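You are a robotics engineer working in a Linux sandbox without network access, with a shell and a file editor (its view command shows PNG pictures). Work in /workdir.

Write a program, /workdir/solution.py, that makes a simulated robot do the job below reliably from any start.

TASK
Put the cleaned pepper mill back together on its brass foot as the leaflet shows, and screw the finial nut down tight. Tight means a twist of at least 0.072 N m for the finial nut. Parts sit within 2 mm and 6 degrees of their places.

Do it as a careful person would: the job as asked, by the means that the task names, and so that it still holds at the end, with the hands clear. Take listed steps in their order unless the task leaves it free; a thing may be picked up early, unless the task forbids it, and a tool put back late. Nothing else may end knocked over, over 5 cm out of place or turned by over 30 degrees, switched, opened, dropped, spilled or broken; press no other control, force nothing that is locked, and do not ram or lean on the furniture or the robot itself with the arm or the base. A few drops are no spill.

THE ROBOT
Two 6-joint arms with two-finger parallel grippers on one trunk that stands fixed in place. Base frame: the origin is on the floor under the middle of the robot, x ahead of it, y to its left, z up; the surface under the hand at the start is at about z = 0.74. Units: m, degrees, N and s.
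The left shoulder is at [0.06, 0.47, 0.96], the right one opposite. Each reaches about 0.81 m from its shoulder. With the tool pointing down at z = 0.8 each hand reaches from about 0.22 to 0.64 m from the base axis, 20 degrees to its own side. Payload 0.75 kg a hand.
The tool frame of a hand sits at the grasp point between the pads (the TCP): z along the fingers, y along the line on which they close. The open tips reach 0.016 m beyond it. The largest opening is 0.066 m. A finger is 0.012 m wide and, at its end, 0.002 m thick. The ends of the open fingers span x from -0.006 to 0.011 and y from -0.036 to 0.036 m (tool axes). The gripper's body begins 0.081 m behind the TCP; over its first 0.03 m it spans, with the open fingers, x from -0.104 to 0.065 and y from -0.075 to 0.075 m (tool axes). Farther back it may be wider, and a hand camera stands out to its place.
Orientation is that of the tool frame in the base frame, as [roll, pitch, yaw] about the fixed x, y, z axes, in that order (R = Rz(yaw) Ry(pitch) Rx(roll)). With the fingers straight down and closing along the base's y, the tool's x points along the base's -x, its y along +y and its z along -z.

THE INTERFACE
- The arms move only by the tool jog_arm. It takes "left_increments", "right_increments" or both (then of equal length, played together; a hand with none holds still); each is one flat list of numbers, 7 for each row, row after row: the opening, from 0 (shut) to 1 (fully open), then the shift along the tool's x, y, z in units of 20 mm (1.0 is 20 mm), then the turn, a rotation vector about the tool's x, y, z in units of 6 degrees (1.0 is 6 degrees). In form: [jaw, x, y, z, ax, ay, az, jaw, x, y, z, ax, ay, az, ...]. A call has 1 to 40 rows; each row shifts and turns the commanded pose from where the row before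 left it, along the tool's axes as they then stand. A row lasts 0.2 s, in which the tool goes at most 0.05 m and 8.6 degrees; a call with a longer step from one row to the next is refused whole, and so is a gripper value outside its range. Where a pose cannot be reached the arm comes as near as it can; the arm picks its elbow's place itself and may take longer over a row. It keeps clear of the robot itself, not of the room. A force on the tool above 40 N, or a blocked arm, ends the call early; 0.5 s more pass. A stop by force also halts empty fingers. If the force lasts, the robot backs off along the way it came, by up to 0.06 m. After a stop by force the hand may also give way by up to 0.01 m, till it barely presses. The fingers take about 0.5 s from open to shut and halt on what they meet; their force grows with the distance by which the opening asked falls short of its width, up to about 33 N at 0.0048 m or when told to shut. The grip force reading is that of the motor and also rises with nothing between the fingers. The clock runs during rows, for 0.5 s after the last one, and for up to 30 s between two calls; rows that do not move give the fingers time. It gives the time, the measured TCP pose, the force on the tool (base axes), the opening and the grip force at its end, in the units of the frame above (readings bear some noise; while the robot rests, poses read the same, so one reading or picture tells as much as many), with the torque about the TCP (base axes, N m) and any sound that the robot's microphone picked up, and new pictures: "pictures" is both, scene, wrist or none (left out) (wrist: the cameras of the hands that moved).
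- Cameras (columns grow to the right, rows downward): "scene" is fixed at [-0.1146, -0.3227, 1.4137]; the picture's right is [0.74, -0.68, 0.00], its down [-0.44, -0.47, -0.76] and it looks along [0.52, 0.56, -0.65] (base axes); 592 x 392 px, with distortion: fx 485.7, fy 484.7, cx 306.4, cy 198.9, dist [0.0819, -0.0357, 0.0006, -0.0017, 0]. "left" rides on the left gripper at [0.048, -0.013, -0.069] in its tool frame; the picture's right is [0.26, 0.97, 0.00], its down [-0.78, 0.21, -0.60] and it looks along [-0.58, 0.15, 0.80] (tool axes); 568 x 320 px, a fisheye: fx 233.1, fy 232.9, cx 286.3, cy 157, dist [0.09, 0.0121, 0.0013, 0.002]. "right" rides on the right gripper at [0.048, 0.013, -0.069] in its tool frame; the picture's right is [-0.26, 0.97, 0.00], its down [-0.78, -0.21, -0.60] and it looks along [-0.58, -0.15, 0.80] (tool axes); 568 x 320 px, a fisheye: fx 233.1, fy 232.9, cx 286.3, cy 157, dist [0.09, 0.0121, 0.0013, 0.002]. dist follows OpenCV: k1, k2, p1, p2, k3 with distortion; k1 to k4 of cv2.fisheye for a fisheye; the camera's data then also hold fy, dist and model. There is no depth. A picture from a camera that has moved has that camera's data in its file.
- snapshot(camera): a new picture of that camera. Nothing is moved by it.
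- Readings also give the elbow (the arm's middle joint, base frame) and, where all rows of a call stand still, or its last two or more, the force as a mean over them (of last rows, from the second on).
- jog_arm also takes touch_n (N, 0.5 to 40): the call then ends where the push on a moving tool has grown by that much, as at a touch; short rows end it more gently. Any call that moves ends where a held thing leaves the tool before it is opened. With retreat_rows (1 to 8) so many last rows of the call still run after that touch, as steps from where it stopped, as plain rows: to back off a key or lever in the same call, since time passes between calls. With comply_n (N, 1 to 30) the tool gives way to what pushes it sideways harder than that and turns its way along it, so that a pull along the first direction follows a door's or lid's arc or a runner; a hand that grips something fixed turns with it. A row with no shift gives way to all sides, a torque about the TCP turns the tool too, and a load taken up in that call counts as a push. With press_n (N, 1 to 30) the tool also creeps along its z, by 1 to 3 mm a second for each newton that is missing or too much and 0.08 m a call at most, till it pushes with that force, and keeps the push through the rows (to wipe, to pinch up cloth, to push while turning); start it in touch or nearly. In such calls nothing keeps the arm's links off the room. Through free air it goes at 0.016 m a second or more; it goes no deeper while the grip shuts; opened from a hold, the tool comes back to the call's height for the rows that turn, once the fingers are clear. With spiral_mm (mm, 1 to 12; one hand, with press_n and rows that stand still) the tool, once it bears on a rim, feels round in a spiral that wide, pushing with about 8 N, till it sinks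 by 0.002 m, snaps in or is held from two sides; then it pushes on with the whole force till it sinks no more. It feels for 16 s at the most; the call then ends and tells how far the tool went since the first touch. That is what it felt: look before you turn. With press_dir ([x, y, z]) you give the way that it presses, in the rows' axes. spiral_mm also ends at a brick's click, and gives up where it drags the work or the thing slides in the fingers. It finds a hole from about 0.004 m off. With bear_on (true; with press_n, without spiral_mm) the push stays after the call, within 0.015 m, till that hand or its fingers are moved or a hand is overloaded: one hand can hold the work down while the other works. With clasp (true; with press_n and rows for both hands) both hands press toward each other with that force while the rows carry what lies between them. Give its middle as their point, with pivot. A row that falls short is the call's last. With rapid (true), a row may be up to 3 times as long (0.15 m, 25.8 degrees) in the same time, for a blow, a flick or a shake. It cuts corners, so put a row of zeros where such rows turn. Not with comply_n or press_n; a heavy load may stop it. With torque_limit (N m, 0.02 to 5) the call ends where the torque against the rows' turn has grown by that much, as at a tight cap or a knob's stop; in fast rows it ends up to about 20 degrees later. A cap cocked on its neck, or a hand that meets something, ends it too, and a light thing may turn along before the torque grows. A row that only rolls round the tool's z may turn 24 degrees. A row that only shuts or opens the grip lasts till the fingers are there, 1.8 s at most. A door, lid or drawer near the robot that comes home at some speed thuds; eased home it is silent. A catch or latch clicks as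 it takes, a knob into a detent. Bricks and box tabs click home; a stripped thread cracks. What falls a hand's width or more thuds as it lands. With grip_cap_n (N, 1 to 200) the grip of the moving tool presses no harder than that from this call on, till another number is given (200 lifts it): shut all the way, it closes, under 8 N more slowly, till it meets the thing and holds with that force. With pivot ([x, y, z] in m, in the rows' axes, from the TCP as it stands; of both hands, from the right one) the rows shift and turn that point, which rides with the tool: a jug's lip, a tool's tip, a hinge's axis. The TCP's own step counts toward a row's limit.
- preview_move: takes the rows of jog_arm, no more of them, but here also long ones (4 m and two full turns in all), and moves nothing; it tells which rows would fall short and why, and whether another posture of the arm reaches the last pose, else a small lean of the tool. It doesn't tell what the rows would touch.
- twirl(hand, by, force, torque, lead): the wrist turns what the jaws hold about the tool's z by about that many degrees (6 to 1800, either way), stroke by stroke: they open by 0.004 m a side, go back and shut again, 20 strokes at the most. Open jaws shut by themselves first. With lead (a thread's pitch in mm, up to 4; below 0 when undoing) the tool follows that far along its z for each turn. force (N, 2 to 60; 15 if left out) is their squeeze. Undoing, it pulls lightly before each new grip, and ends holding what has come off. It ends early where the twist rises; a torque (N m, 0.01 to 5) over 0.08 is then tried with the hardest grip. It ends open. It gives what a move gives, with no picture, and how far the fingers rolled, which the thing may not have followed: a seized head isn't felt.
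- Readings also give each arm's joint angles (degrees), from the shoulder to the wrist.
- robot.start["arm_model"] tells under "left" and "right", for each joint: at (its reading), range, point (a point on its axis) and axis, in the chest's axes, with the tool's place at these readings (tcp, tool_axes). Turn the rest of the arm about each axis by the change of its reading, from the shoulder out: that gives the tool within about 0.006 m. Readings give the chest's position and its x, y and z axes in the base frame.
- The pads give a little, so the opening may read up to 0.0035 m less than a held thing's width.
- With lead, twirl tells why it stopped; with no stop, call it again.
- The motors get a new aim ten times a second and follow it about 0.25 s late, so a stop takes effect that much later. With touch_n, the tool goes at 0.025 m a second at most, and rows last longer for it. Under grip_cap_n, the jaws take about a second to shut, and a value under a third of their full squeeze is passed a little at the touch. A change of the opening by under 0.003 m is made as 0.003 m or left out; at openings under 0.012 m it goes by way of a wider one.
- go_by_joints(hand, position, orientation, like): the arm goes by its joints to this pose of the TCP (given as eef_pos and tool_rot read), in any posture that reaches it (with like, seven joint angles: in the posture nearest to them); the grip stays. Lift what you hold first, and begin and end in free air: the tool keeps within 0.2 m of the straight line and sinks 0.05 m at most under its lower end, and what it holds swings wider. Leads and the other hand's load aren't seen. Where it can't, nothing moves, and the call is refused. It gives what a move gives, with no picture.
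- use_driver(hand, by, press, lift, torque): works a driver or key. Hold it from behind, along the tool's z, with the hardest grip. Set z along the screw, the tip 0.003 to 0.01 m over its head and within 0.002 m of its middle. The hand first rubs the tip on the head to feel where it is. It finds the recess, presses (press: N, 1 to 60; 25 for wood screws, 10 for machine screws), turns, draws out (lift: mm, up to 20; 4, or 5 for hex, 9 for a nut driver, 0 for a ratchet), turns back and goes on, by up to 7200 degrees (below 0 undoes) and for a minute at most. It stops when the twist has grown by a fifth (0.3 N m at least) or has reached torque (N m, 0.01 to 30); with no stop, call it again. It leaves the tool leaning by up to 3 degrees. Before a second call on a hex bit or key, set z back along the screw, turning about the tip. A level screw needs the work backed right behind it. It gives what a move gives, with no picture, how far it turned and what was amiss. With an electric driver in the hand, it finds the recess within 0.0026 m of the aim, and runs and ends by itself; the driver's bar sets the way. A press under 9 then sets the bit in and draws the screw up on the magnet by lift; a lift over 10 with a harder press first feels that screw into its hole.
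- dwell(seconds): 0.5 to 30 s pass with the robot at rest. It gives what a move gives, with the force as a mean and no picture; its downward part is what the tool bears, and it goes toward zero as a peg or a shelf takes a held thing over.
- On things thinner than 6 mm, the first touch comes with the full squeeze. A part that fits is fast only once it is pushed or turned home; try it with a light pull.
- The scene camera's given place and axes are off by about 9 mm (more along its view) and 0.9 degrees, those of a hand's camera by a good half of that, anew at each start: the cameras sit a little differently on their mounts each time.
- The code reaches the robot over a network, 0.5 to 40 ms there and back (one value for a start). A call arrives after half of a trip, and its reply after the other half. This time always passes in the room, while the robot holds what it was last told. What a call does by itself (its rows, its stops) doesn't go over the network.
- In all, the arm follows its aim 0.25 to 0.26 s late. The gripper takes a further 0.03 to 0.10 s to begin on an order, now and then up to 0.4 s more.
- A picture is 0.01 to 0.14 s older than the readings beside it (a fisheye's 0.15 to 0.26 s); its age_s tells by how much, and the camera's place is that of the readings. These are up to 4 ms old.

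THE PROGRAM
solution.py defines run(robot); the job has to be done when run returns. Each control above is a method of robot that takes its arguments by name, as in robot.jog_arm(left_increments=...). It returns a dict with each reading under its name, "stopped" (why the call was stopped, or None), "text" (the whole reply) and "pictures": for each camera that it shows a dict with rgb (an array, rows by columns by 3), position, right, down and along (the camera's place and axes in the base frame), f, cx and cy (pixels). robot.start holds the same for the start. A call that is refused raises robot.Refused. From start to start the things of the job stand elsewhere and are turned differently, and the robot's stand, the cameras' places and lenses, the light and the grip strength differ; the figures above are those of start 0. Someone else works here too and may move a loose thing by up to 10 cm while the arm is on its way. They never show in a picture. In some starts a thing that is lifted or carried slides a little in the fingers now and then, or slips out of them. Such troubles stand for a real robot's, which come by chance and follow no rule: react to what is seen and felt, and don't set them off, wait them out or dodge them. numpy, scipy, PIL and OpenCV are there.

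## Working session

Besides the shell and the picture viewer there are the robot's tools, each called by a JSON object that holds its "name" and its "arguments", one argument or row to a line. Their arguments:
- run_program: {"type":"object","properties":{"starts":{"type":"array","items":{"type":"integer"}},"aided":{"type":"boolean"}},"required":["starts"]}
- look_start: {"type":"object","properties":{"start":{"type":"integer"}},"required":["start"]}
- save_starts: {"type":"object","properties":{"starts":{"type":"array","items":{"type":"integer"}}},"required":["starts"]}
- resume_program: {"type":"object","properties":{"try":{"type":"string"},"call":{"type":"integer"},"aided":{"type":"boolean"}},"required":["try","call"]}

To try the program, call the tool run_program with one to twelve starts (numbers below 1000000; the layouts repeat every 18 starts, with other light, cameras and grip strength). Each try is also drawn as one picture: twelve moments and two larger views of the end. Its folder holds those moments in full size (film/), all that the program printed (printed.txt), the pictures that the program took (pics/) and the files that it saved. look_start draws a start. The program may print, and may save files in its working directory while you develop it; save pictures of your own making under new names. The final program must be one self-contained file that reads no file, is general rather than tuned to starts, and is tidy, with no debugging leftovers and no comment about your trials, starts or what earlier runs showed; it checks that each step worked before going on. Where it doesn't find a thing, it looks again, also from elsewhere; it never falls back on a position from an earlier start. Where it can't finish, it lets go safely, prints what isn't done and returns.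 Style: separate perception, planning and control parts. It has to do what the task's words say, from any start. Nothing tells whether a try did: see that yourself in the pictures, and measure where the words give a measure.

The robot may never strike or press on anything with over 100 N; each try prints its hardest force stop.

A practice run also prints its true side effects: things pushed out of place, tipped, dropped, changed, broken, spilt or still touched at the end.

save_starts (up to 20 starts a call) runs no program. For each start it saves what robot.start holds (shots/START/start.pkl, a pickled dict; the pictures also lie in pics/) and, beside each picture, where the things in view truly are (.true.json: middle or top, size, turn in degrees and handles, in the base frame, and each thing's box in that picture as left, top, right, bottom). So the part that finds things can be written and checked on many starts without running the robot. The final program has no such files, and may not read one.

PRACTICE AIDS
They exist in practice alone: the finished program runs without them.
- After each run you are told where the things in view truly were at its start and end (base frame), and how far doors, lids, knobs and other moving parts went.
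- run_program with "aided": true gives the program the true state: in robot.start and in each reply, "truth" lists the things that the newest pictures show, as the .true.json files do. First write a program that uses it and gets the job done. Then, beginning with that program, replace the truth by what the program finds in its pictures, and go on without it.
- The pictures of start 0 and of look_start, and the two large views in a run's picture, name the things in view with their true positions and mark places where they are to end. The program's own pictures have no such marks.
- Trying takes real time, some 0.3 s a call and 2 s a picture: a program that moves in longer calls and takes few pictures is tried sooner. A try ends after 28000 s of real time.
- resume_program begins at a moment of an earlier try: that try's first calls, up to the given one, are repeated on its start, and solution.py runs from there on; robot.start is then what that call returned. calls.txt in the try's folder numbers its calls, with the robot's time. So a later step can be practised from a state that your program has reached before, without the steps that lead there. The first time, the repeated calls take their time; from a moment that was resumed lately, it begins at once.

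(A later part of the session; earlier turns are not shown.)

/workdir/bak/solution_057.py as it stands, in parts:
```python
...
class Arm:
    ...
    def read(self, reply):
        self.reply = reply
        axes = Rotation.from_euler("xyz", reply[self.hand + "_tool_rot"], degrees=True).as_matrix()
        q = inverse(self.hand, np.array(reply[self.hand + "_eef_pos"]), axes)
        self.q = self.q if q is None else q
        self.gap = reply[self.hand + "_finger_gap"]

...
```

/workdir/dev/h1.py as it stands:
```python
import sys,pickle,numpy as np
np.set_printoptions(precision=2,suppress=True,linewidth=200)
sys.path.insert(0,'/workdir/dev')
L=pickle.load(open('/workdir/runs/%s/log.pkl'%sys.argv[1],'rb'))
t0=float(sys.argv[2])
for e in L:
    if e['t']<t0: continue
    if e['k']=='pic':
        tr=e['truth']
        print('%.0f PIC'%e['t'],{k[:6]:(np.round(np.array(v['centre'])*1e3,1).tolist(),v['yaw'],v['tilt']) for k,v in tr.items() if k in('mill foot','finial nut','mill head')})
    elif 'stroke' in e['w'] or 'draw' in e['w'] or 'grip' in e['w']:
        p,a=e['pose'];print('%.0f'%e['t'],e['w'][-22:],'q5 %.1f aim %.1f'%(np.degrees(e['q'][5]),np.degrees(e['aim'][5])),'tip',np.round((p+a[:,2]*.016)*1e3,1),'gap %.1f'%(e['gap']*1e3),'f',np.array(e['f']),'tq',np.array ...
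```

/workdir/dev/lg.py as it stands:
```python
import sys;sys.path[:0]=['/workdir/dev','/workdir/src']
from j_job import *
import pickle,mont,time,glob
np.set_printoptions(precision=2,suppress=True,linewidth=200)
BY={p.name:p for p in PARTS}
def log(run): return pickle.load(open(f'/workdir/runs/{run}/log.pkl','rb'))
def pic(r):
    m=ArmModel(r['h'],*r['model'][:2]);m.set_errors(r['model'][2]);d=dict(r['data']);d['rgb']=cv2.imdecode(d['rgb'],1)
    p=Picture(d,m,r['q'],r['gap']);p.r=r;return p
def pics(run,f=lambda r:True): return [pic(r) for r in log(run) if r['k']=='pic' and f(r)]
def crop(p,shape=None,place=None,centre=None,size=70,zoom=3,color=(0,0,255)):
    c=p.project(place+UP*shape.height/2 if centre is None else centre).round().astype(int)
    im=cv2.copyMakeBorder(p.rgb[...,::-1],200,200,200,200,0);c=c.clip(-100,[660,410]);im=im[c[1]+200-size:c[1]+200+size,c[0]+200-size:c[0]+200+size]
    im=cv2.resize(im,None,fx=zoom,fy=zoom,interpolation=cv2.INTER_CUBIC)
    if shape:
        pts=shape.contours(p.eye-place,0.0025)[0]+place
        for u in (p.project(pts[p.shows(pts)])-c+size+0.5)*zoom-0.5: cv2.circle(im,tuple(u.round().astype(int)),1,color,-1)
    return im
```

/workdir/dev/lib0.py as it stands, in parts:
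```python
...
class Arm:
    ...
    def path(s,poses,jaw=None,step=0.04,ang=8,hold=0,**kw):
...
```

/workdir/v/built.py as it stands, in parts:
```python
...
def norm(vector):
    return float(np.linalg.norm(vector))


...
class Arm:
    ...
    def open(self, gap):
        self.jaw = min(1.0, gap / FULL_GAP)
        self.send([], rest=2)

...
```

```bash
cd /workdir; python dev/h1.py 058_start56 870 | cut -c1-170 | grep -v "close_on" | head -90
```

```text
872 PIC {'mill f': ([486.0, 211.0, 807.0], 107.0, 0), 'mill h': ([486.0, 212.0, 847.0], -34.0, 0), 'finial': ([486.0, 211.0, 873.0], -108.0, 0)}
878 tighten/stroke/push q5 152.1 aim 152.2 tip [482.4 215.7 869.8] gap 21.0 f [-0.9  1.2  8.9] tq [-0.13 -0.08 -0.09]
880 tighten/stroke/roll q5 117.5 aim 117.5 tip [482.6 216.4 869.9] gap 21.0 f [ 3.8 -0.6  1.7] tq [-0.11  0.05 -0.14]
886 PIC {'mill f': ([485.0, 211.0, 807.0], 93.0, 0), 'mill h': ([485.0, 212.0, 847.0], -48.0, 0), 'finial': ([485.0, 211.0, 873.0], -141.0, 0)}
892 ghten/draw_tight/relax q5 151.3 aim 151.3 tip [482.  215.5 869.9] gap 21.0 f [-0.7  1.  -0.4] tq [ 0.17 -0.06  0.  ]
893 ighten/draw_tight/open q5 151.3 aim 151.3 tip [481.9 215.2 870. ] gap 26.0 f [-0.9  0.9 -0.2] tq [ 0.08  0.05 -0.02]
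895 ighten/draw_tight/sink q5 151.3 aim 151.3 tip [483.5 214.9 863.2] gap 26.0 f [-1.2  0.4  8.8] tq [ 0.03 -0.1  -0.04]
896 ighten/draw_tight/push q5 151.3 aim 151.3 tip [483.5 214.9 863.2] gap 26.0 f [ 4.  -1.3 10.1] tq [ 0.14  0.12 -0.11]
898 ighten/draw_tight/grip q5 151.3 aim 151.3 tip [483.9 214.5 864.2] gap 20.7 f [ 2.6 -1.  10.6] tq [ 0.28 -0.12 -0.03]
899 /draw_tight/twist/push q5 151.3 aim 151.3 tip [483.5 214.4 863.8] gap 20.7 f [-6.6  3.5 18.4] tq [ 0.2  -0.35 -0.06]
910 /draw_tight/twist/roll q5 102.1 aim 101.3 tip [483.8 214.4 863.5] gap 20.6 f [ 2.6 -1.9 21.3] tq [0.27 0.1  0.15]
916 PIC {'mill f': ([486.0, 212.0, 807.0], 90.0, 0), 'mill h': ([486.0, 212.0, 847.0], -52.0, 0), 'finial': ([486.0, 212.0, 873.0], 175.0, 0)}
922 ghten/draw_tight/relax q5 151.4 aim 151.5 tip [481.9 215.5 870.2] gap 20.8 f [-0.7 -0.5 -0.7] tq [ 0.05  0.09 -0.02]
923 ighten/draw_tight/open q5 151.4 aim 151.5 tip [481.8 215.3 870.3] gap 25.9 f [-0.5  0.6 -0.8] tq [0.08 0.   0.  ]
924 ighten/draw_tight/sink q5 151.5 aim 151.5 tip [483.6 214.9 863.2] gap 25.9 f [-1.   0.1  8.6] tq [ 0.04 -0.03  0.03]
926 ighten/draw_tight/push q5 151.5 aim 151.5 tip [483.6 215.  863.1] gap 25.9 f [-1.3  0.7  8.7] tq [ 0.12  0.   -0.05]
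927 ighten/draw_tight/grip q5 151.4 aim 151.5 tip [483.8 214.6 863.9] gap 20.5 f [ 5.1 -3.4 10.1] tq [0.24 0.01 0.  ]
929 /draw_tight/twist/push q5 151.4 aim 151.4 tip [483.8 214.5 863.6] gap 20.5 f [-3.4  1.2 18.8] tq [ 0.12 -0.2  -0.05]
940 /draw_tight/twist/roll q5 102.0 aim 101.5 tip [485.3 217.2 863.7] gap 20.5 f [ 2.3 -0.5 21.8] tq [ 0.36 -0.15  0.23]
946 PIC {'mill f': ([486.0, 215.0, 807.0], 72.0, 0), 'mill h': ([487.0, 215.0, 847.0], -69.0, 0), 'finial': ([486.0, 215.0, 873.0], 126.0, 0)}
951 ghten/draw_tight/relax q5 151.5 aim 151.5 tip [482.6 219.9 869.2] gap 20.6 f [ 0.   0.2 -0.9] tq [0.21 0.09 0.02]
952 ighten/draw_tight/open q5 151.5 aim 151.5 tip [482.6 219.7 869.2] gap 25.6 f [-0.4  0.  -1.1] tq [ 0.1   0.02 -0.04]
954 ighten/draw_tight/sink q5 151.4 aim 151.5 tip [483.8 219.3 862.9] gap 25.6 f [ 1.8 -0.5  9.3] tq [ 0.04 -0.12  0.07]
955 ighten/draw_tight/push q5 151.4 aim 151.4 tip [483.9 219.3 862.9] gap 25.6 f [ 3.6 -1.8 11. ] tq [ 0.15  0.05 -0.03]
956 ighten/draw_tight/grip q5 151.4 aim 151.4 tip [484.  218.6 864. ] gap 20.1 f [ 4.3 -3.  11.8] tq [ 0.2   0.03 -0.05]
958 /draw_tight/twist/push q5 151.5 aim 151.4 tip [484.  218.5 863.7] gap 20.1 f [ 0.8  0.4 21.1] tq [ 0.13 -0.11 -0.12]
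963 /draw_tight/twist/roll q5 128.3 aim 128.3 tip [485.2 221.9 864.3] gap 20.0 f [-2.5  1.2  0.1] tq [-0.11 -0.21 -0.14]
964 /draw_tight/twist/push q5 128.7 aim 128.3 tip [485.6 221.5 863.6] gap 20.0 f [-1.6  0.1 21.8] tq [ 0.26 -0.36 -0.06]
969 /draw_tight/twist/roll q5 102.9 aim 101.4 tip [487.1 224.9 863.7] gap 19.9 f [-5.4  3.7 19.3] tq [ 0.13 -0.58  0.35]
975 PIC {'mill f': ([489.0, 221.0, 807.0], 33.0, 0), 'mill h': ([489.0, 221.0, 847.0], -108.0, 0), 'finial': ([489.0, 221.0, 873.0], 82.0, 0)}
982 ghten/draw_tight/relax q5 150.2 aim 150.2 tip [486.  224.8 869. ] gap 20.8 f [ 0.1 -0.1 -0.8] tq [0.12 0.   0.05]
983 ighten/draw_tight/open q5 150.3 aim 150.2 tip [485.8 224.4 869.1] gap 25.9 f [ 0.4 -0.2 -0.3] tq [0.1  0.05 0.07]
984 ighten/draw_tight/sink q5 150.3 aim 150.2 tip [487.7 224.1 863.2] gap 25.9 f [ 2.9 -0.5 10.3] tq [ 0.13  0.14 -0.01]
986 ighten/draw_tight/push q5 150.3 aim 150.3 tip [487.7 224.1 863.1] gap 25.9 f [ 2.9 -1.7 10.7] tq [ 0.17  0.13 -0.08]
987 ighten/draw_tight/grip q5 150.2 aim 150.3 tip [487.8 223.8 864.2] gap 20.6 f [ 1.6 -0.9 11.4] tq [ 0.3  -0.08 -0.09]
989 /draw_tight/twist/push q5 150.2 aim 150.2 tip [487.7 223.7 863.9] gap 20.6 f [ 4.2 -1.5 21.5] tq [ 0.44  0.02 -0.03]
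1000 /draw_tight/twist/roll q5 100.8 aim 100.3 tip [489.2 226.8 863.7] gap 19.9 f [ 2.6 -1.7 21.3] tq [ 0.43 -0.03  0.18]
1006 PIC {'mill f': ([491.0, 224.0, 807.0], 0.0, 0), 'mill h': ([491.0, 223.0, 847.0], -141.0, 0), 'finial': ([491.0, 224.0, 873.0], 44.0, 0)}
1012 ghten/draw_tight/relax q5 149.8 aim 149.7 tip [488.1 227.  869.5] gap 20.9 f [ 0.3 -0.1 -0.5] tq [ 0.11  0.1  -0.02]
1013 ighten/draw_tight/open q5 149.8 aim 149.7 tip [488.  226.7 869.5] gap 25.9 f [ 0.4 -0.2 -0.5] tq [0.07 0.02 0.05]
1015 ighten/draw_tight/sink q5 149.8 aim 149.7 tip [489.3 226.4 863. ] gap 25.9 f [ 4.5 -2.7 12.4] tq [0.25 0.16 0.01]
1016 ighten/draw_tight/push q5 149.7 aim 149.8 tip [489.3 226.5 862.9] gap 25.9 f [ 4.3 -2.2 10.1] tq [ 0.18  0.11 -0.01]
1018 ighten/draw_tight/grip q5 149.7 aim 149.8 tip [489.3 226.1 864.1] gap 20.6 f [ 2.1 -2.6 10.3] tq [ 0.28 -0.06  0.  ]
1019 /draw_tight/twist/push q5 149.7 aim 149.7 tip [489.3 226.  863.8] gap 20.6 f [ 5.6 -3.5 21.9] tq [ 0.44  0.07 -0.05]
1029 /draw_tight/twist/roll q5 100.6 aim 99.8 tip [489.4 226.7 863.6] gap 19.9 f [-4.1  2.3 19.5] tq [ 0.05 -0.29  0.28]
1035 PIC {'mill f': ([491.0, 224.0, 807.0], -30.0, 0), 'mill h': ([491.0, 223.0, 847.0], -171.0, 0), 'finial': ([491.0, 224.0, 873.0], 8.0, 0)}
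1041 ghten/draw_tight/relax q5 149.9 aim 149.9 tip [487.9 228.1 868.8] gap 20.9 f [ 4.8 -3.   0.6] tq [0.12 0.2  0.02]
1042 ighten/draw_tight/open q5 149.9 aim 149.9 tip [487.8 227.6 868.8] gap 25.9 f [ 3.2 -2.9 -0.7] tq [0.13 0.1  0.07]
1043 ighten/draw_tight/sink q5 149.9 aim 149.9 tip [488.8 227.6 863.2] gap 26.1 f [ 3.4 -1.6 10.5] tq [0.23 0.18 0.01]
1045 ighten/draw_tight/push q5 149.9 aim 149.9 tip [488.7 227.8 863.2] gap 26.1 f [-1.5  1.2  7.8] tq [ 0.03 -0.11 -0.06]
1046 ighten/draw_tight/grip q5 149.9 aim 149.9 tip [488.6 227.5 864.3] gap 20.6 f [-0.9  0.7 11. ] tq [ 0.11 -0.06 -0.03]
1048 /draw_tight/twist/push q5 149.8 aim 149.9 tip [488.8 227.3 864. ] gap 20.6 f [ 6.2 -2.7 20.6] tq [ 0.32  0.02 -0.05]
1058 /draw_tight/twist/roll q5 100.7 aim 99.9 tip [491.1 232.5 863.9] gap 20.0 f [ 3.2 -0.3 20.1] tq [0.28 0.   0.2 ]
1064 PIC {'mill f': ([492.0, 228.0, 807.0], -60.0, 0), 'mill h': ([492.0, 228.0, 847.0], 158.0, 0), 'finial': ([492.0, 228.0, 873.0], -27.0, 0)}
1070 ghten/draw_tight/relax q5 149.0 aim 149.0 tip [488.6 232.1 867.6] gap 20.9 f [ 3.5 -3.3  0.2] tq [0.18 0.14 0.03]
1071 ighten/draw_tight/open q5 148.9 aim 149.0 tip [488.5 231.5 867.6] gap 25.9 f [-1.2 -0.1 -1. ] tq [ 0.06 -0.01  0.07]
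1073 ighten/draw_tight/sink q5 148.9 aim 149.0 tip [489.9 231.4 862.9] gap 25.9 f [ 3.4 -2.5  9.9] tq [0.19 0.16 0.  ]
1074 ighten/draw_tight/push q5 148.9 aim 148.9 tip [490.  231.4 862.9] gap 25.9 f [-0.5  0.4  9.3] tq [ 0.14 -0.03 -0.03]
1076 ighten/draw_tight/grip q5 149.0 aim 148.9 tip [490.  231.3 863.9] gap 20.6 f [ 2.1 -1.5 10.8] tq [ 0.31 -0.1  -0.04]
1077 /draw_tight/twist/push q5 148.9 aim 149.0 tip [490.1 231.2 863.6] gap 20.6 f [ 4.5 -1.3 23. ] tq [ 0.57 -0.14 -0.02]
1086 /draw_tight/twist/roll q5 99.6 aim 98.9 tip [491.3 235.2 863.7] gap 20.1 f [-0.1  1.2 21.6] tq [ 0.41 -0.03  0.21]
1091 PIC {'mill f': ([493.0, 230.0, 807.0], -92.0, 0), 'mill h': ([493.0, 230.0, 847.0], 126.0, 0), 'finial': ([493.0, 230.0, 873.0], -63.0, 0)}
1097 ghten/draw_tight/relax q5 149.2 aim 149.2 tip [489.6 234.7 870.1] gap 20.8 f [ 3.1 -1.   2.4] tq [ 0.    0.2  -0.07]
1098 ighten/draw_tight/open q5 149.2 aim 149.2 tip [489.7 234.  870. ] gap 25.9 f [-1.7 -0.8 -1.5] tq [ 0.1  -0.06  0.03]
1100 ighten/draw_tight/sink q5 149.1 aim 149.2 tip [490.4 233.9 863.1] gap 26.0 f [ 1.8 -0.7 11.4] tq [ 0.23  0.23 -0.02]
1101 ighten/draw_tight/push q5 149.1 aim 149.1 tip [490.2 234.2 863. ] gap 26.0 f [ 0.5 -0.2 10.2] tq [ 0.12  0.07 -0.06]
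1102 ighten/draw_tight/grip q5 149.1 aim 149.1 tip [490.2 233.9 863.9] gap 20.6 f [ 2.2 -0.9 10.4] tq [ 0.18 -0.01 -0.04]
1104 /draw_tight/twist/push q5 149.1 aim 149.1 tip [490.3 233.8 863.6] gap 20.5 f [ 4.6 -2.7 23.3] tq [ 0.41  0.04 -0.11]
1114 /draw_tight/twist/roll q5 99.6 aim 99.1 tip [490.3 236.3 863.8] gap 20.0 f [ 0.6  0.5 21.6] tq [ 0.36 -0.02  0.12]
1119 PIC {'mill f': ([492.0, 233.0, 807.0], -125.0, 0), 'mill h': ([492.0, 233.0, 847.0], 93.0, 0), 'finial': ([492.0, 233.0, 873.0], -100.0, 0)}
1125 ghten/draw_tight/relax q5 148.9 aim 149.0 tip [488.2 237.4 869.2] gap 20.9 f [-6.2  2.9 -4.7] tq [-0.17 -0.12 -0.01]
1126 ighten/draw_tight/open q5 148.9 aim 149.0 tip [489.2 237.2 869.2] gap 25.9 f [ 1.4 -0.4 -0.4] tq [-0.07  0.06  0.  ]
1127 ighten/draw_tight/sink q5 148.9 aim 149.0 tip [489.8 236.9 863.2] gap 26.0 f [ 5.  -2.4 12.9] tq [ 0.11  0.34 -0.04]
1129 ighten/draw_tight/push q5 148.9 aim 148.9 tip [489.7 237.  863.2] gap 26.0 f [ 4.3 -2.6 10.6] tq [ 0.18  0.23 -0.06]
1130 ighten/draw_tight/grip q5 148.9 aim 148.9 tip [489.6 236.5 864. ] gap 20.6 f [ 4.5 -1.3 12.7] tq [ 0.22  0.11 -0.05]
1132 /draw_tight/twist/push q5 148.9 aim 148.9 tip [489.4 236.5 863.6] gap 20.6 f [-2.9  2.2 18.4] tq [ 0.24 -0.3  -0.09]
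1142 /draw_tight/twist/roll q5 99.5 aim 98.9 tip [490.1 237.3 863.5] gap 19.9 f [ 5.3 -2.5 22.9] tq [0.48 0.02 0.21]
1147 PIC {'mill f': ([492.0, 234.0, 807.0], -156.0, 0), 'mill h': ([492.0, 234.0, 847.0], 62.0, 0), 'finial': ([492.0, 234.0, 873.0], -136.0, 0)}
1154 ghten/draw_tight/relax q5 148.7 aim 148.9 tip [488.2 238.3 870. ] gap 20.9 f [-8.4  4.2 -4.3] tq [-0.15 -0.18 -0.01]
1155 ighten/draw_tight/open q5 148.9 aim 148.9 tip [489.5 237.8 870. ] gap 25.9 f [ 4.6 -2.1 -0.4] tq [-0.02  0.15 -0.03]
1157 ighten/draw_tight/sink q5 148.8 aim 148.9 tip [490.  237.6 863. ] gap 26.0 f [ 2.2 -1.3 10.5] tq [0.12 0.29 0.01]
1158 ighten/draw_tight/push q5 148.8 aim 148.8 tip [489.9 237.6 862.9] gap 26.0 f [ 4.3 -1.8 10.1] tq [ 0.16  0.21 -0.1 ]
1160 ighten/draw_tight/grip q5 148.8 aim 148.8 tip [489.7 236.9 864.4] gap 20.6 f [ 0.6  0.  12. ] tq [ 0.12  0.09 -0.04]
1161 /draw_tight/twist/push q5 148.8 aim 148.8 tip [489.8 236.8 864.1] gap 20.6 f [ 2.4 -1.8 21.5] tq [ 0.33  0.09 -0.06]
1171 /draw_tight/twist/roll q5 99.6 aim 98.8 tip [490.5 239.1 863.6] gap 19.9 f [-3.2  1.2 19.2] tq [ 0.21 -0.21  0.26]
1177 PIC {'mill f': ([493.0, 236.0, 807.0], 172.0, 0), 'mill h': ([493.0, 236.0, 847.0], 30.0, 0), 'finial': ([493.0, 236.0, 873.0], -172.0, 0)}
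1186 ghten/draw_tight/relax q5 148.7 aim 148.6 tip [491.1 238.2 867.5] gap 20.9 f [-3.9  1.2 -2.5] tq [-0.14 -0.24  0.01]
1187 ighten/draw_tight/open q5 148.6 aim 148.6 tip [490.7 237.5 867.6] gap 25.9 f [ 0.9 -0.3 -1.1] tq [0.13 0.05 0.03]
1188 ighten/draw_tight/sink q5 148.5 aim 148.6 tip [492.2 237.7 863.1] gap 26.0 f [ 3.5 -1.9 10.4] tq [0.25 0.13 0.01]
1190 ighten/draw_tight/push q5 148.5 aim 148.5 tip [492.1 237.8 863.1] gap 26.0 f [ 2.7 -1.2 11.5] tq [ 0.21  0.05 -0.01]
```

```bash
cd /workdir; python - <<'E'
L=[l.split() for l in open('runs/057_start59/calls.txt')]
print(set(tuple(l[3:]) for l in L))
prev=0;line=''
for l in L:
    t=float(l[1]);k=l[3]
    if k=='snapshot': print(line) if line else 0; line='%s@%.0f P '%(l[0],t)
    elif k=='go_by_joints': line+='S '
    else: line+='%.1f '%(t-prev)
    prev=t
print(line)
E
```

```text
{('snapshot',), ('go_by_joints',), ('jog_arm',)}
S 2.2 S 2.9 2.6 
6@9 P 1.5 
8@11 P 1.8 
10@12 P 3.9 
12@16 P 3.9 
14@20 P 2.4 
16@23 P 1.9 
18@25 P 3.7 
20@28 P 1.2 
22@30 P 1.1 
24@31 P 1.2 
26@32 P 4.2 2.9 
29@39 P 2.0 
31@41 P 1.9 
33@43 P 1.9 
35@45 P 2.2 
37@47 P 2.3 
39@50 P 1.1 
41@51 P 1.1 
43@52 P 0.9 
45@53 P 4.0 9.2 S 1.5 
50@68 P 1.6 
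52@70 P 1.0 1.0 1.3 0.9 1.0 0.9 0.9 2.2 
61@79 P 1.9 3.4 S 1.4 1.5 1.9 1.0 1.5 1.9 
71@94 P 
72@94 P 2.9 S 2.0 
76@100 P 1.6 
78@102 P 1.2 0.9 1.0 1.9 
83@107 P 2.0 3.0 S 1.3 
88@114 P 1.3 
90@115 P 1.4 0.9 0.9 1.4 1.3 1.3 1.4 3.5 3.5 3.6 3.5 1.4 1.5 1.5 1.5 1.2 0.9 1.1 2.8 1.9 S 1.3 
113@154 P 3.0 S 1.9 
117@159 P 1.6 
119@161 P 1.0 1.3 1.0 0.9 0.9 2.0 
126@168 P 2.0 3.1 S 1.4 
131@175 P 1.5 
133@177 P 1.4 1.3 1.3 1.4 1.3 1.3 1.6 1.5 1.5 1.2 0.9 1.1 2.5 1.8 S 1.3 
150@199 P 3.1 S 1.9 
154@205 P 1.6 
156@207 P 1.4 1.0 1.2 1.8 1.2 4.9 S 
164@219 P 2.1 S 2.2 
168@224 P 5.6 S 2.2 
172@232 P 8.8 0.9 S 2.1 
177@245 P 9.1 1.5 S 2.0 
182@258 P 1.6 
184@260 P 1.4 1.0 0.9 1.9 
189@265 P 2.0 6.4 S 1.3 
194@276 P 1.3 
196@277 P 1.4 1.0 1.3 1.3 1.3 1.4 1.3 1.5 1.5 1.6 1.3 0.9 1.2 2.5 1.7 S 1.3 
214@300 P 2.6 S 2.2 
218@306 P 1.8 
220@308 P 1.5 1.0 2.1 
224@312 P 2.0 2.7 S 1.4 
229@319 P 1.5 
231@320 P 1.4 0.9 0.9 1.0 0.9 1.3 1.3 1.4 1.3 1.3 1.6 1.5 1.5 1.3 1.2 2.5 0.9 1.2 2.5 1.7 S 1.3 
254@350 P 3.9 S 1.7 
258@357 P 1.7 
260@358 P 1.5 0.9 0.9 2.0 
265@364 P 2.0 4.1 S 1.1 
270@372 P 1.5 
272@373 P 1.4 1.3 1.3 1.3 1.4 1.3 1.5 1.6 1.5 1.5 1.6 1.3 0.9 1.1 2.6 1.7 S 1.4 
291@398 P 3.2 S 1.1 3.8 S 2.1 
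298@410 P 1.6 
300@412 P 1.1 1.3 0.9 1.0 0.9 1.7 
307@419 P 2.0 2.6 S 2.2 1.5 1.3 0.9 1.2 1.9 
317@433 P 5.5 S 1.1 4.5 S 1.9 
324@448 P 1.7 
326@450 P 1.1 0.9 1.2 0.9 1.9 
332@456 P 2.0 3.4 S 1.3 
337@463 P 1.4 
339@464 P 1.0 1.4 0.9 1.3 1.3 1.4 1.3 1.3 1.5 1.6 1.5 1.1 2.5 1.0 1.1 2.5 1.8 S 1.3 
359@491 P 2.9 S 2.0 
363@497 P 1.7 
365@498 P 1.4 1.8 
368@502 P 2.0 2.3 S 1.4 
373@508 P 1.5 
375@510 P 1.4 1.3 1.3 1.4 1.3 1.3 1.5 1.6 1.3 1.7 2.5 1.0 1.1 2.3 1.8 S 1.4 
393@534 P 2.7 S 1.9 
397@540 P 1.9 
399@542 P 1.5 0.9 1.9 
403@546 P 2.0 2.6 S 1.3 
408@553 P 1.4 
410@554 P 1.4 1.0 1.3 1.3 1.3 1.4 3.5 1.3 1.4 1.1 2.5 0.9 1.2 1.9 2.0 S 1.3 
428@580 P 3.2 S 2.2 
432@586 P 1.7 
434@587 P 1.1 0.9 0.9 1.0 1.9 
440@593 P 2.0 2.9 S 1.3 
445@600 P 1.5 
447@602 P 1.4 0.9 1.0 0.9 1.3 1.3 1.4 1.3 1.5 1.2 2.5 0.9 1.2 1.9 1.7 S 1.3 
465@624 P 3.2 S 1.9 
469@630 P 1.7 
471@632 P 1.5 0.9 1.0 0.9 0.9 1.9 
478@639 P 1.9 6.2 S 1.3 
483@649 P 1.2 
485@650 P 1.3 0.9 1.0 0.9 0.9 1.4 1.1 2.5 1.6 9.7 0.9 1.1 1.6 6.1 S 1.3 
502@684 P 6.3 S 1.4 
506@692 P 1.5 
508@693 P 1.0 1.1 0.9 1.5 1.6 9.3 0.9 1.1 5.4 S 1.1 
520@718 P 1.1 0.9 1.6 1.5 8.5 0.9 1.2 5.4 S 1.2 
531@741 P 1.2 0.9 1.5 1.5 10.2 0.9 1.1 5.3 S 1.1 
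542@766 P 1.0 1.1 0.9 1.6 1.5 10.5 0.9 1.2 5.5 S 1.2 
554@792 P 1.2 0.9 1.5 1.5 9.0 0.9 1.1 5.3 S 1.1 
565@815 P 1.0 1.1 0.9 1.6 1.5 9.1 0.9 1.2 4.5 S 1.1 
577@839 P 1.1 1.0 0.9 0.9 0.9 1.0 1.5 0.9 1.1 1.4 1.5 1.5 1.6 10.3 0.9 1.1 1.6 S 1.3 
597@870 P 1.1 0.9 1.0 1.5 0.9 1.6 1.3 1.5 1.5 1.6 5.3 1.6 4.9 0.9 1.1 1.6 S 1.3 
616@900 P 1.0 1.1 1.0 0.9 0.9 0.9 1.0 1.5 0.9 1.1 1.4 1.5 1.5 1.6 3.1 1.5 7.9 1.0 1.1 1.5 S 1.3 
639@935 P 1.0 0.9 1.1 1.0 1.5 0.9 1.1 1.4 1.5 1.5 1.5 1.7 1.5 9.4 0.9 1.1 1.6 S 1.3 
659@966 P 1.0 0.9 1.2 0.9 0.9 1.5 1.0 0.9 1.3 1.5 1.6 1.5 2.0 1.6 7.3 0.9 1.1 1.6 S 1.3 
680@997 P 1.1 1.0 1.5 0.9 1.2 1.3 1.5 1.5 1.6 3.8 1.5 6.5 0.9 1.2 1.5 4.6 S 1.3 
699@1031 P 3.1 S 1.1 
```

```bash
cd /workdir; python - <<'E'
import cv2,numpy as np,glob
fs=sorted(glob.glob('runs/057_start59/pics/*_left.png'),key=lambda f:int(f.split('/')[-1].split('_')[0]))
print([f.split('/')[-1][:4] for f in fs])
E
sed -n 152,166p runs/057_start59/calls.txt
```

```text
['000_', '007_', '009_', '012_', '014_', '017_', '019_', '021_', '024_', '026_', '028_', '030_', '059_', '061_', '072_', '084_', '085_', '090_', '092_', '098_', '104_', '107_', '135_', '139_', '141_', '149_', '155_', '157_', '176_', '180_', '183_', '192_', '196_', '201_', '207_', '213_', '215_', '220_', '226_', '228_', '247_', '252_', '254_', '258_', '263_', '265_', '290_', '294_', '297_', '302_', '307_', '309_', '330_', '365_', '367_', '373_', '378_', '380_', '401_', '406_', '408_', '411_', '416_', '418_', '437_', '441_', '443_', '447_', '453_', '455_', '474_', '478_', '480_', '486_', '491_', '493_', '512_', '516_', '518_', '525_', '531_', '533_', '551_', '555_', '557_', '570_', '581_', '593_', '605_', '617_', '629_', '650_', '670_', '693_', '714_', '736_', '755_']
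152 202.9 s go_by_joints
153 204.8 s jog_arm
154 204.9 s snapshot
155 206.5 s jog_arm
156 206.6 s snapshot
157 208.0 s jog_arm
158 209.0 s jog_arm
159 210.2 s jog_arm
160 212.0 s jog_arm
161 213.2 s jog_arm
162 218.1 s jog_arm
163 218.8 s go_by_joints
164 218.9 s snapshot
165 221.0 s jog_arm
166 221.7 s go_by_joints
```

```bash
cd /workdir; python - <<'E'
import cv2,numpy as np,glob
ims=[]
for n in (176,180,183,192,196,201,207,213,215):
    im=cv2.imread('runs/057_start59/pics/%03d_left.png'%n);cv2.putText(im,str(n),(5,20),0,.7,(0,255,255),2);ims.append(cv2.resize(im,None,fx=.9,fy=.9))
cv2.imwrite('v/m59.png',np.vstack([np.hstack(ims[i:i+3]) for i in range(0,len(ims),3)]))
E
```

```text
(no output)
```

View /workdir/v/m59.png

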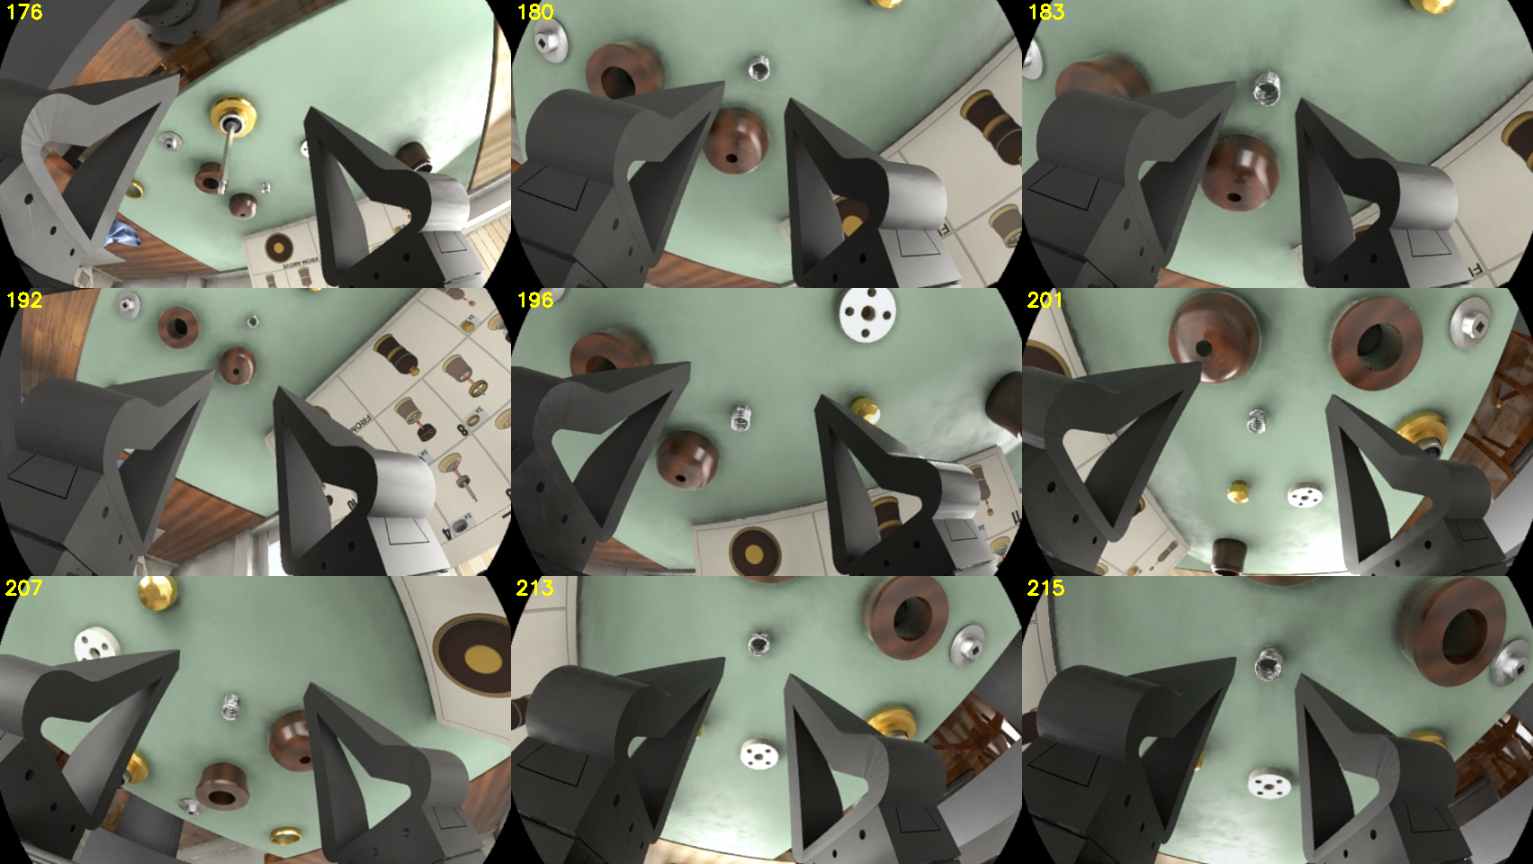

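```bash
cd /workdir; cat > solution.py <<'E'
def run(robot):
    s=robot.start
    print({k:v for k,v in s.items() if k.startswith('left') or k in('stopped','time')})
E
cat dev/calls.py 2>/dev/null | head -5; python - <<'E'
import sys;sys.path.insert(0,'/workdir/dev')
from lg import *
# forces at close_on over the logged runs
rows=[]
for f in sorted(glob.glob('/workdir/runs/05[168]*/log.pkl')+glob.glob('/workdir/runs/034*/log.pkl')):
    run=f.split('/')[-2];L=log(run)
    for r in L:
        if r['k']=='move' and 'close_on' in r['w'] and 'take' in r['w']:
            p,a=r['pose'];rows.append((round(float(norm(r['f'])),1),run,r['n'],r['w'].split('/')[-1],r['built'],'tip %.1f'%((p+a[:,2]*.016)[2]*1e3-740),np.array(r['f'])))
for x in sorted(rows,key=lambda x:-x[0])[:15]: print(*x)
E
```

```text
22.6 034_start36 321 grip 7 tip 9.4 [-14.1  17.5   2.6]
22.3 051_start43 120 trim 2 tip -0.7 [14.1 17.1 -2.7]
22.2 058_start59 423 trim 9 tip 12.7 [-14.7  16.4   2.7]
22.1 051_start44 357 grip 8 tip 2.7 [-13.4 -17.4   2.8]
22.0 051_start44 350 trim 8 tip 13.8 [-14.5 -16.3   2.7]
21.4 058_start56 276 sink 6 tip 0.1 [-15.2 -14.7   3. ]
20.8 051_start43 117 sink 2 tip 0.8 [-12.  -16.5   3.8]
20.8 058_start59 77 sink 1 tip 1.7 [-12.9  16.    2.9]
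20.7 051_start44 355 trim 8 tip 2.2 [-12.7 -16.2   2.6]
20.5 051_start41 79 sink 1 tip 2.0 [-12.9  15.7   2.9]
19.7 051_start44 356 trim 8 tip 2.2 [-12.6 -15.    2.3]
19.1 034_start32 319 trim 8 tip 13.5 [-13.6 -13.1   2.9]
18.9 034_start36 380 sink 8 tip 2.3 [-13.5  12.3   4.8]
18.8 051_start44 352 sink 8 tip 4.4 [-11.5 -14.7   2.3]
18.6 034_start32 245 trim 6 tip -1.0 [-8.3 16.2  3.8]
```

{"name": "resume_program", "arguments": {
  "try": "057_start59",
  "call": 158
}}

```text
start 59: the program ran to its end; ended at 209 s after 0 calls; force stops 0; side effects: none; picture: runs/059_start59/film.png
truly, at the start (base frame, m): mill foot middle [0.563, -0.039, 0.807], turned 46.0 degrees; cone burr middle [0.435, 0.026, 0.749], turned 116.0 degrees; ring burr middle [0.48, 0.334, 0.747], turned 68.0 degrees; spring middle [0.492, 0.157, 0.748], turned 176.0 degrees; shaft guide middle [0.449, 0.263, 0.744], turned 70.0 degrees; tall barrel middle [0.561, 0.415, 0.764], turned 175.0 degrees; brass band middle [0.372, -0.081, 0.746], turned 94.0 degrees; short barrel middle [0.417, 0.098, 0.754], turned -79.0 degrees; drive plate middle [0.332, 0.079, 0.746], turned -112.0 degrees; mill head middle [0.513, 0.097, 0.756], turned -11.0 degrees; finial nut middle [0.519, 0.25, 0.75], turned -137.0 degrees; pepper mill leaflet middle [0.731, 0.221, 0.873], turned -91.0 degrees
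truly, at the end (base frame, m): mill foot middle [0.345, 0.189, 0.807], turned 7.0 degrees; cone burr middle [0.345, 0.189, 0.76], turned 97.0 degrees; ring burr middle [0.345, 0.189, 0.759], turned 41.0 degrees; spring middle [0.492, 0.157, 0.748], turned 176.0 degrees; shaft guide middle [0.449, 0.263, 0.744], turned 70.0 degrees; tall barrel middle [0.561, 0.415, 0.764], turned 175.0 degrees; brass band middle [0.372, -0.081, 0.746], turned 94.0 degrees; short barrel middle [0.417, 0.098, 0.754], turned -79.0 degrees; drive plate middle [0.332, 0.079, 0.746], turned -112.0 degrees; mill head middle [0.513, 0.097, 0.756], turned -11.0 degrees; finial nut middle [0.519, 0.25, 0.75], turned -137.0 degrees; pepper mill leaflet middle [0.731, 0.221, 0.873], turned -91.0 degrees; blue napkin middle [0.45, -0.361, 0.759], its own corners [[0.366, -0.364, 0.75], [0.444, -0.469, 0.742], [0.492, -0.262, 0.76], [0.419, -0.243, 0.743]], 21% lying open
{'stopped': None, 'time': 209.0, 'left_eef_pos': [0.4937, 0.1518, 0.7604], 'left_tool_rot': [-179.8, 1.3, 114.8], 'left_ft_force': [-9.6, 6.6, 3.0], 'left_ft_torque': [0.13, 0.03, 0.12], 'left_finger_gap': 0.032, 'left_grip_force': 0.0, 'left_joint angles': [35.9, 50.9, 0.0, 67.5, 0.9, 60.6, -29.7], 'left_elbow': [0.279, 0.3109, 1.1029], "left joints allow a turn about the tool's z of": [140.0, -200.0]}
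```

```bash
cd /workdir && cp bak/solution_057.py solution.py && cmp bak/solution_057.py solution.py && wc solution.py && python -c "import ast;ast.parse(open('solution.py').read());print('ok')" && ls && ls tries 2>/dev/null | tail -20
```

```text
 1992 11963 98958 solution.py
ok
bak
dev
pics
runs
shots
solution.py
src
start0
v
```

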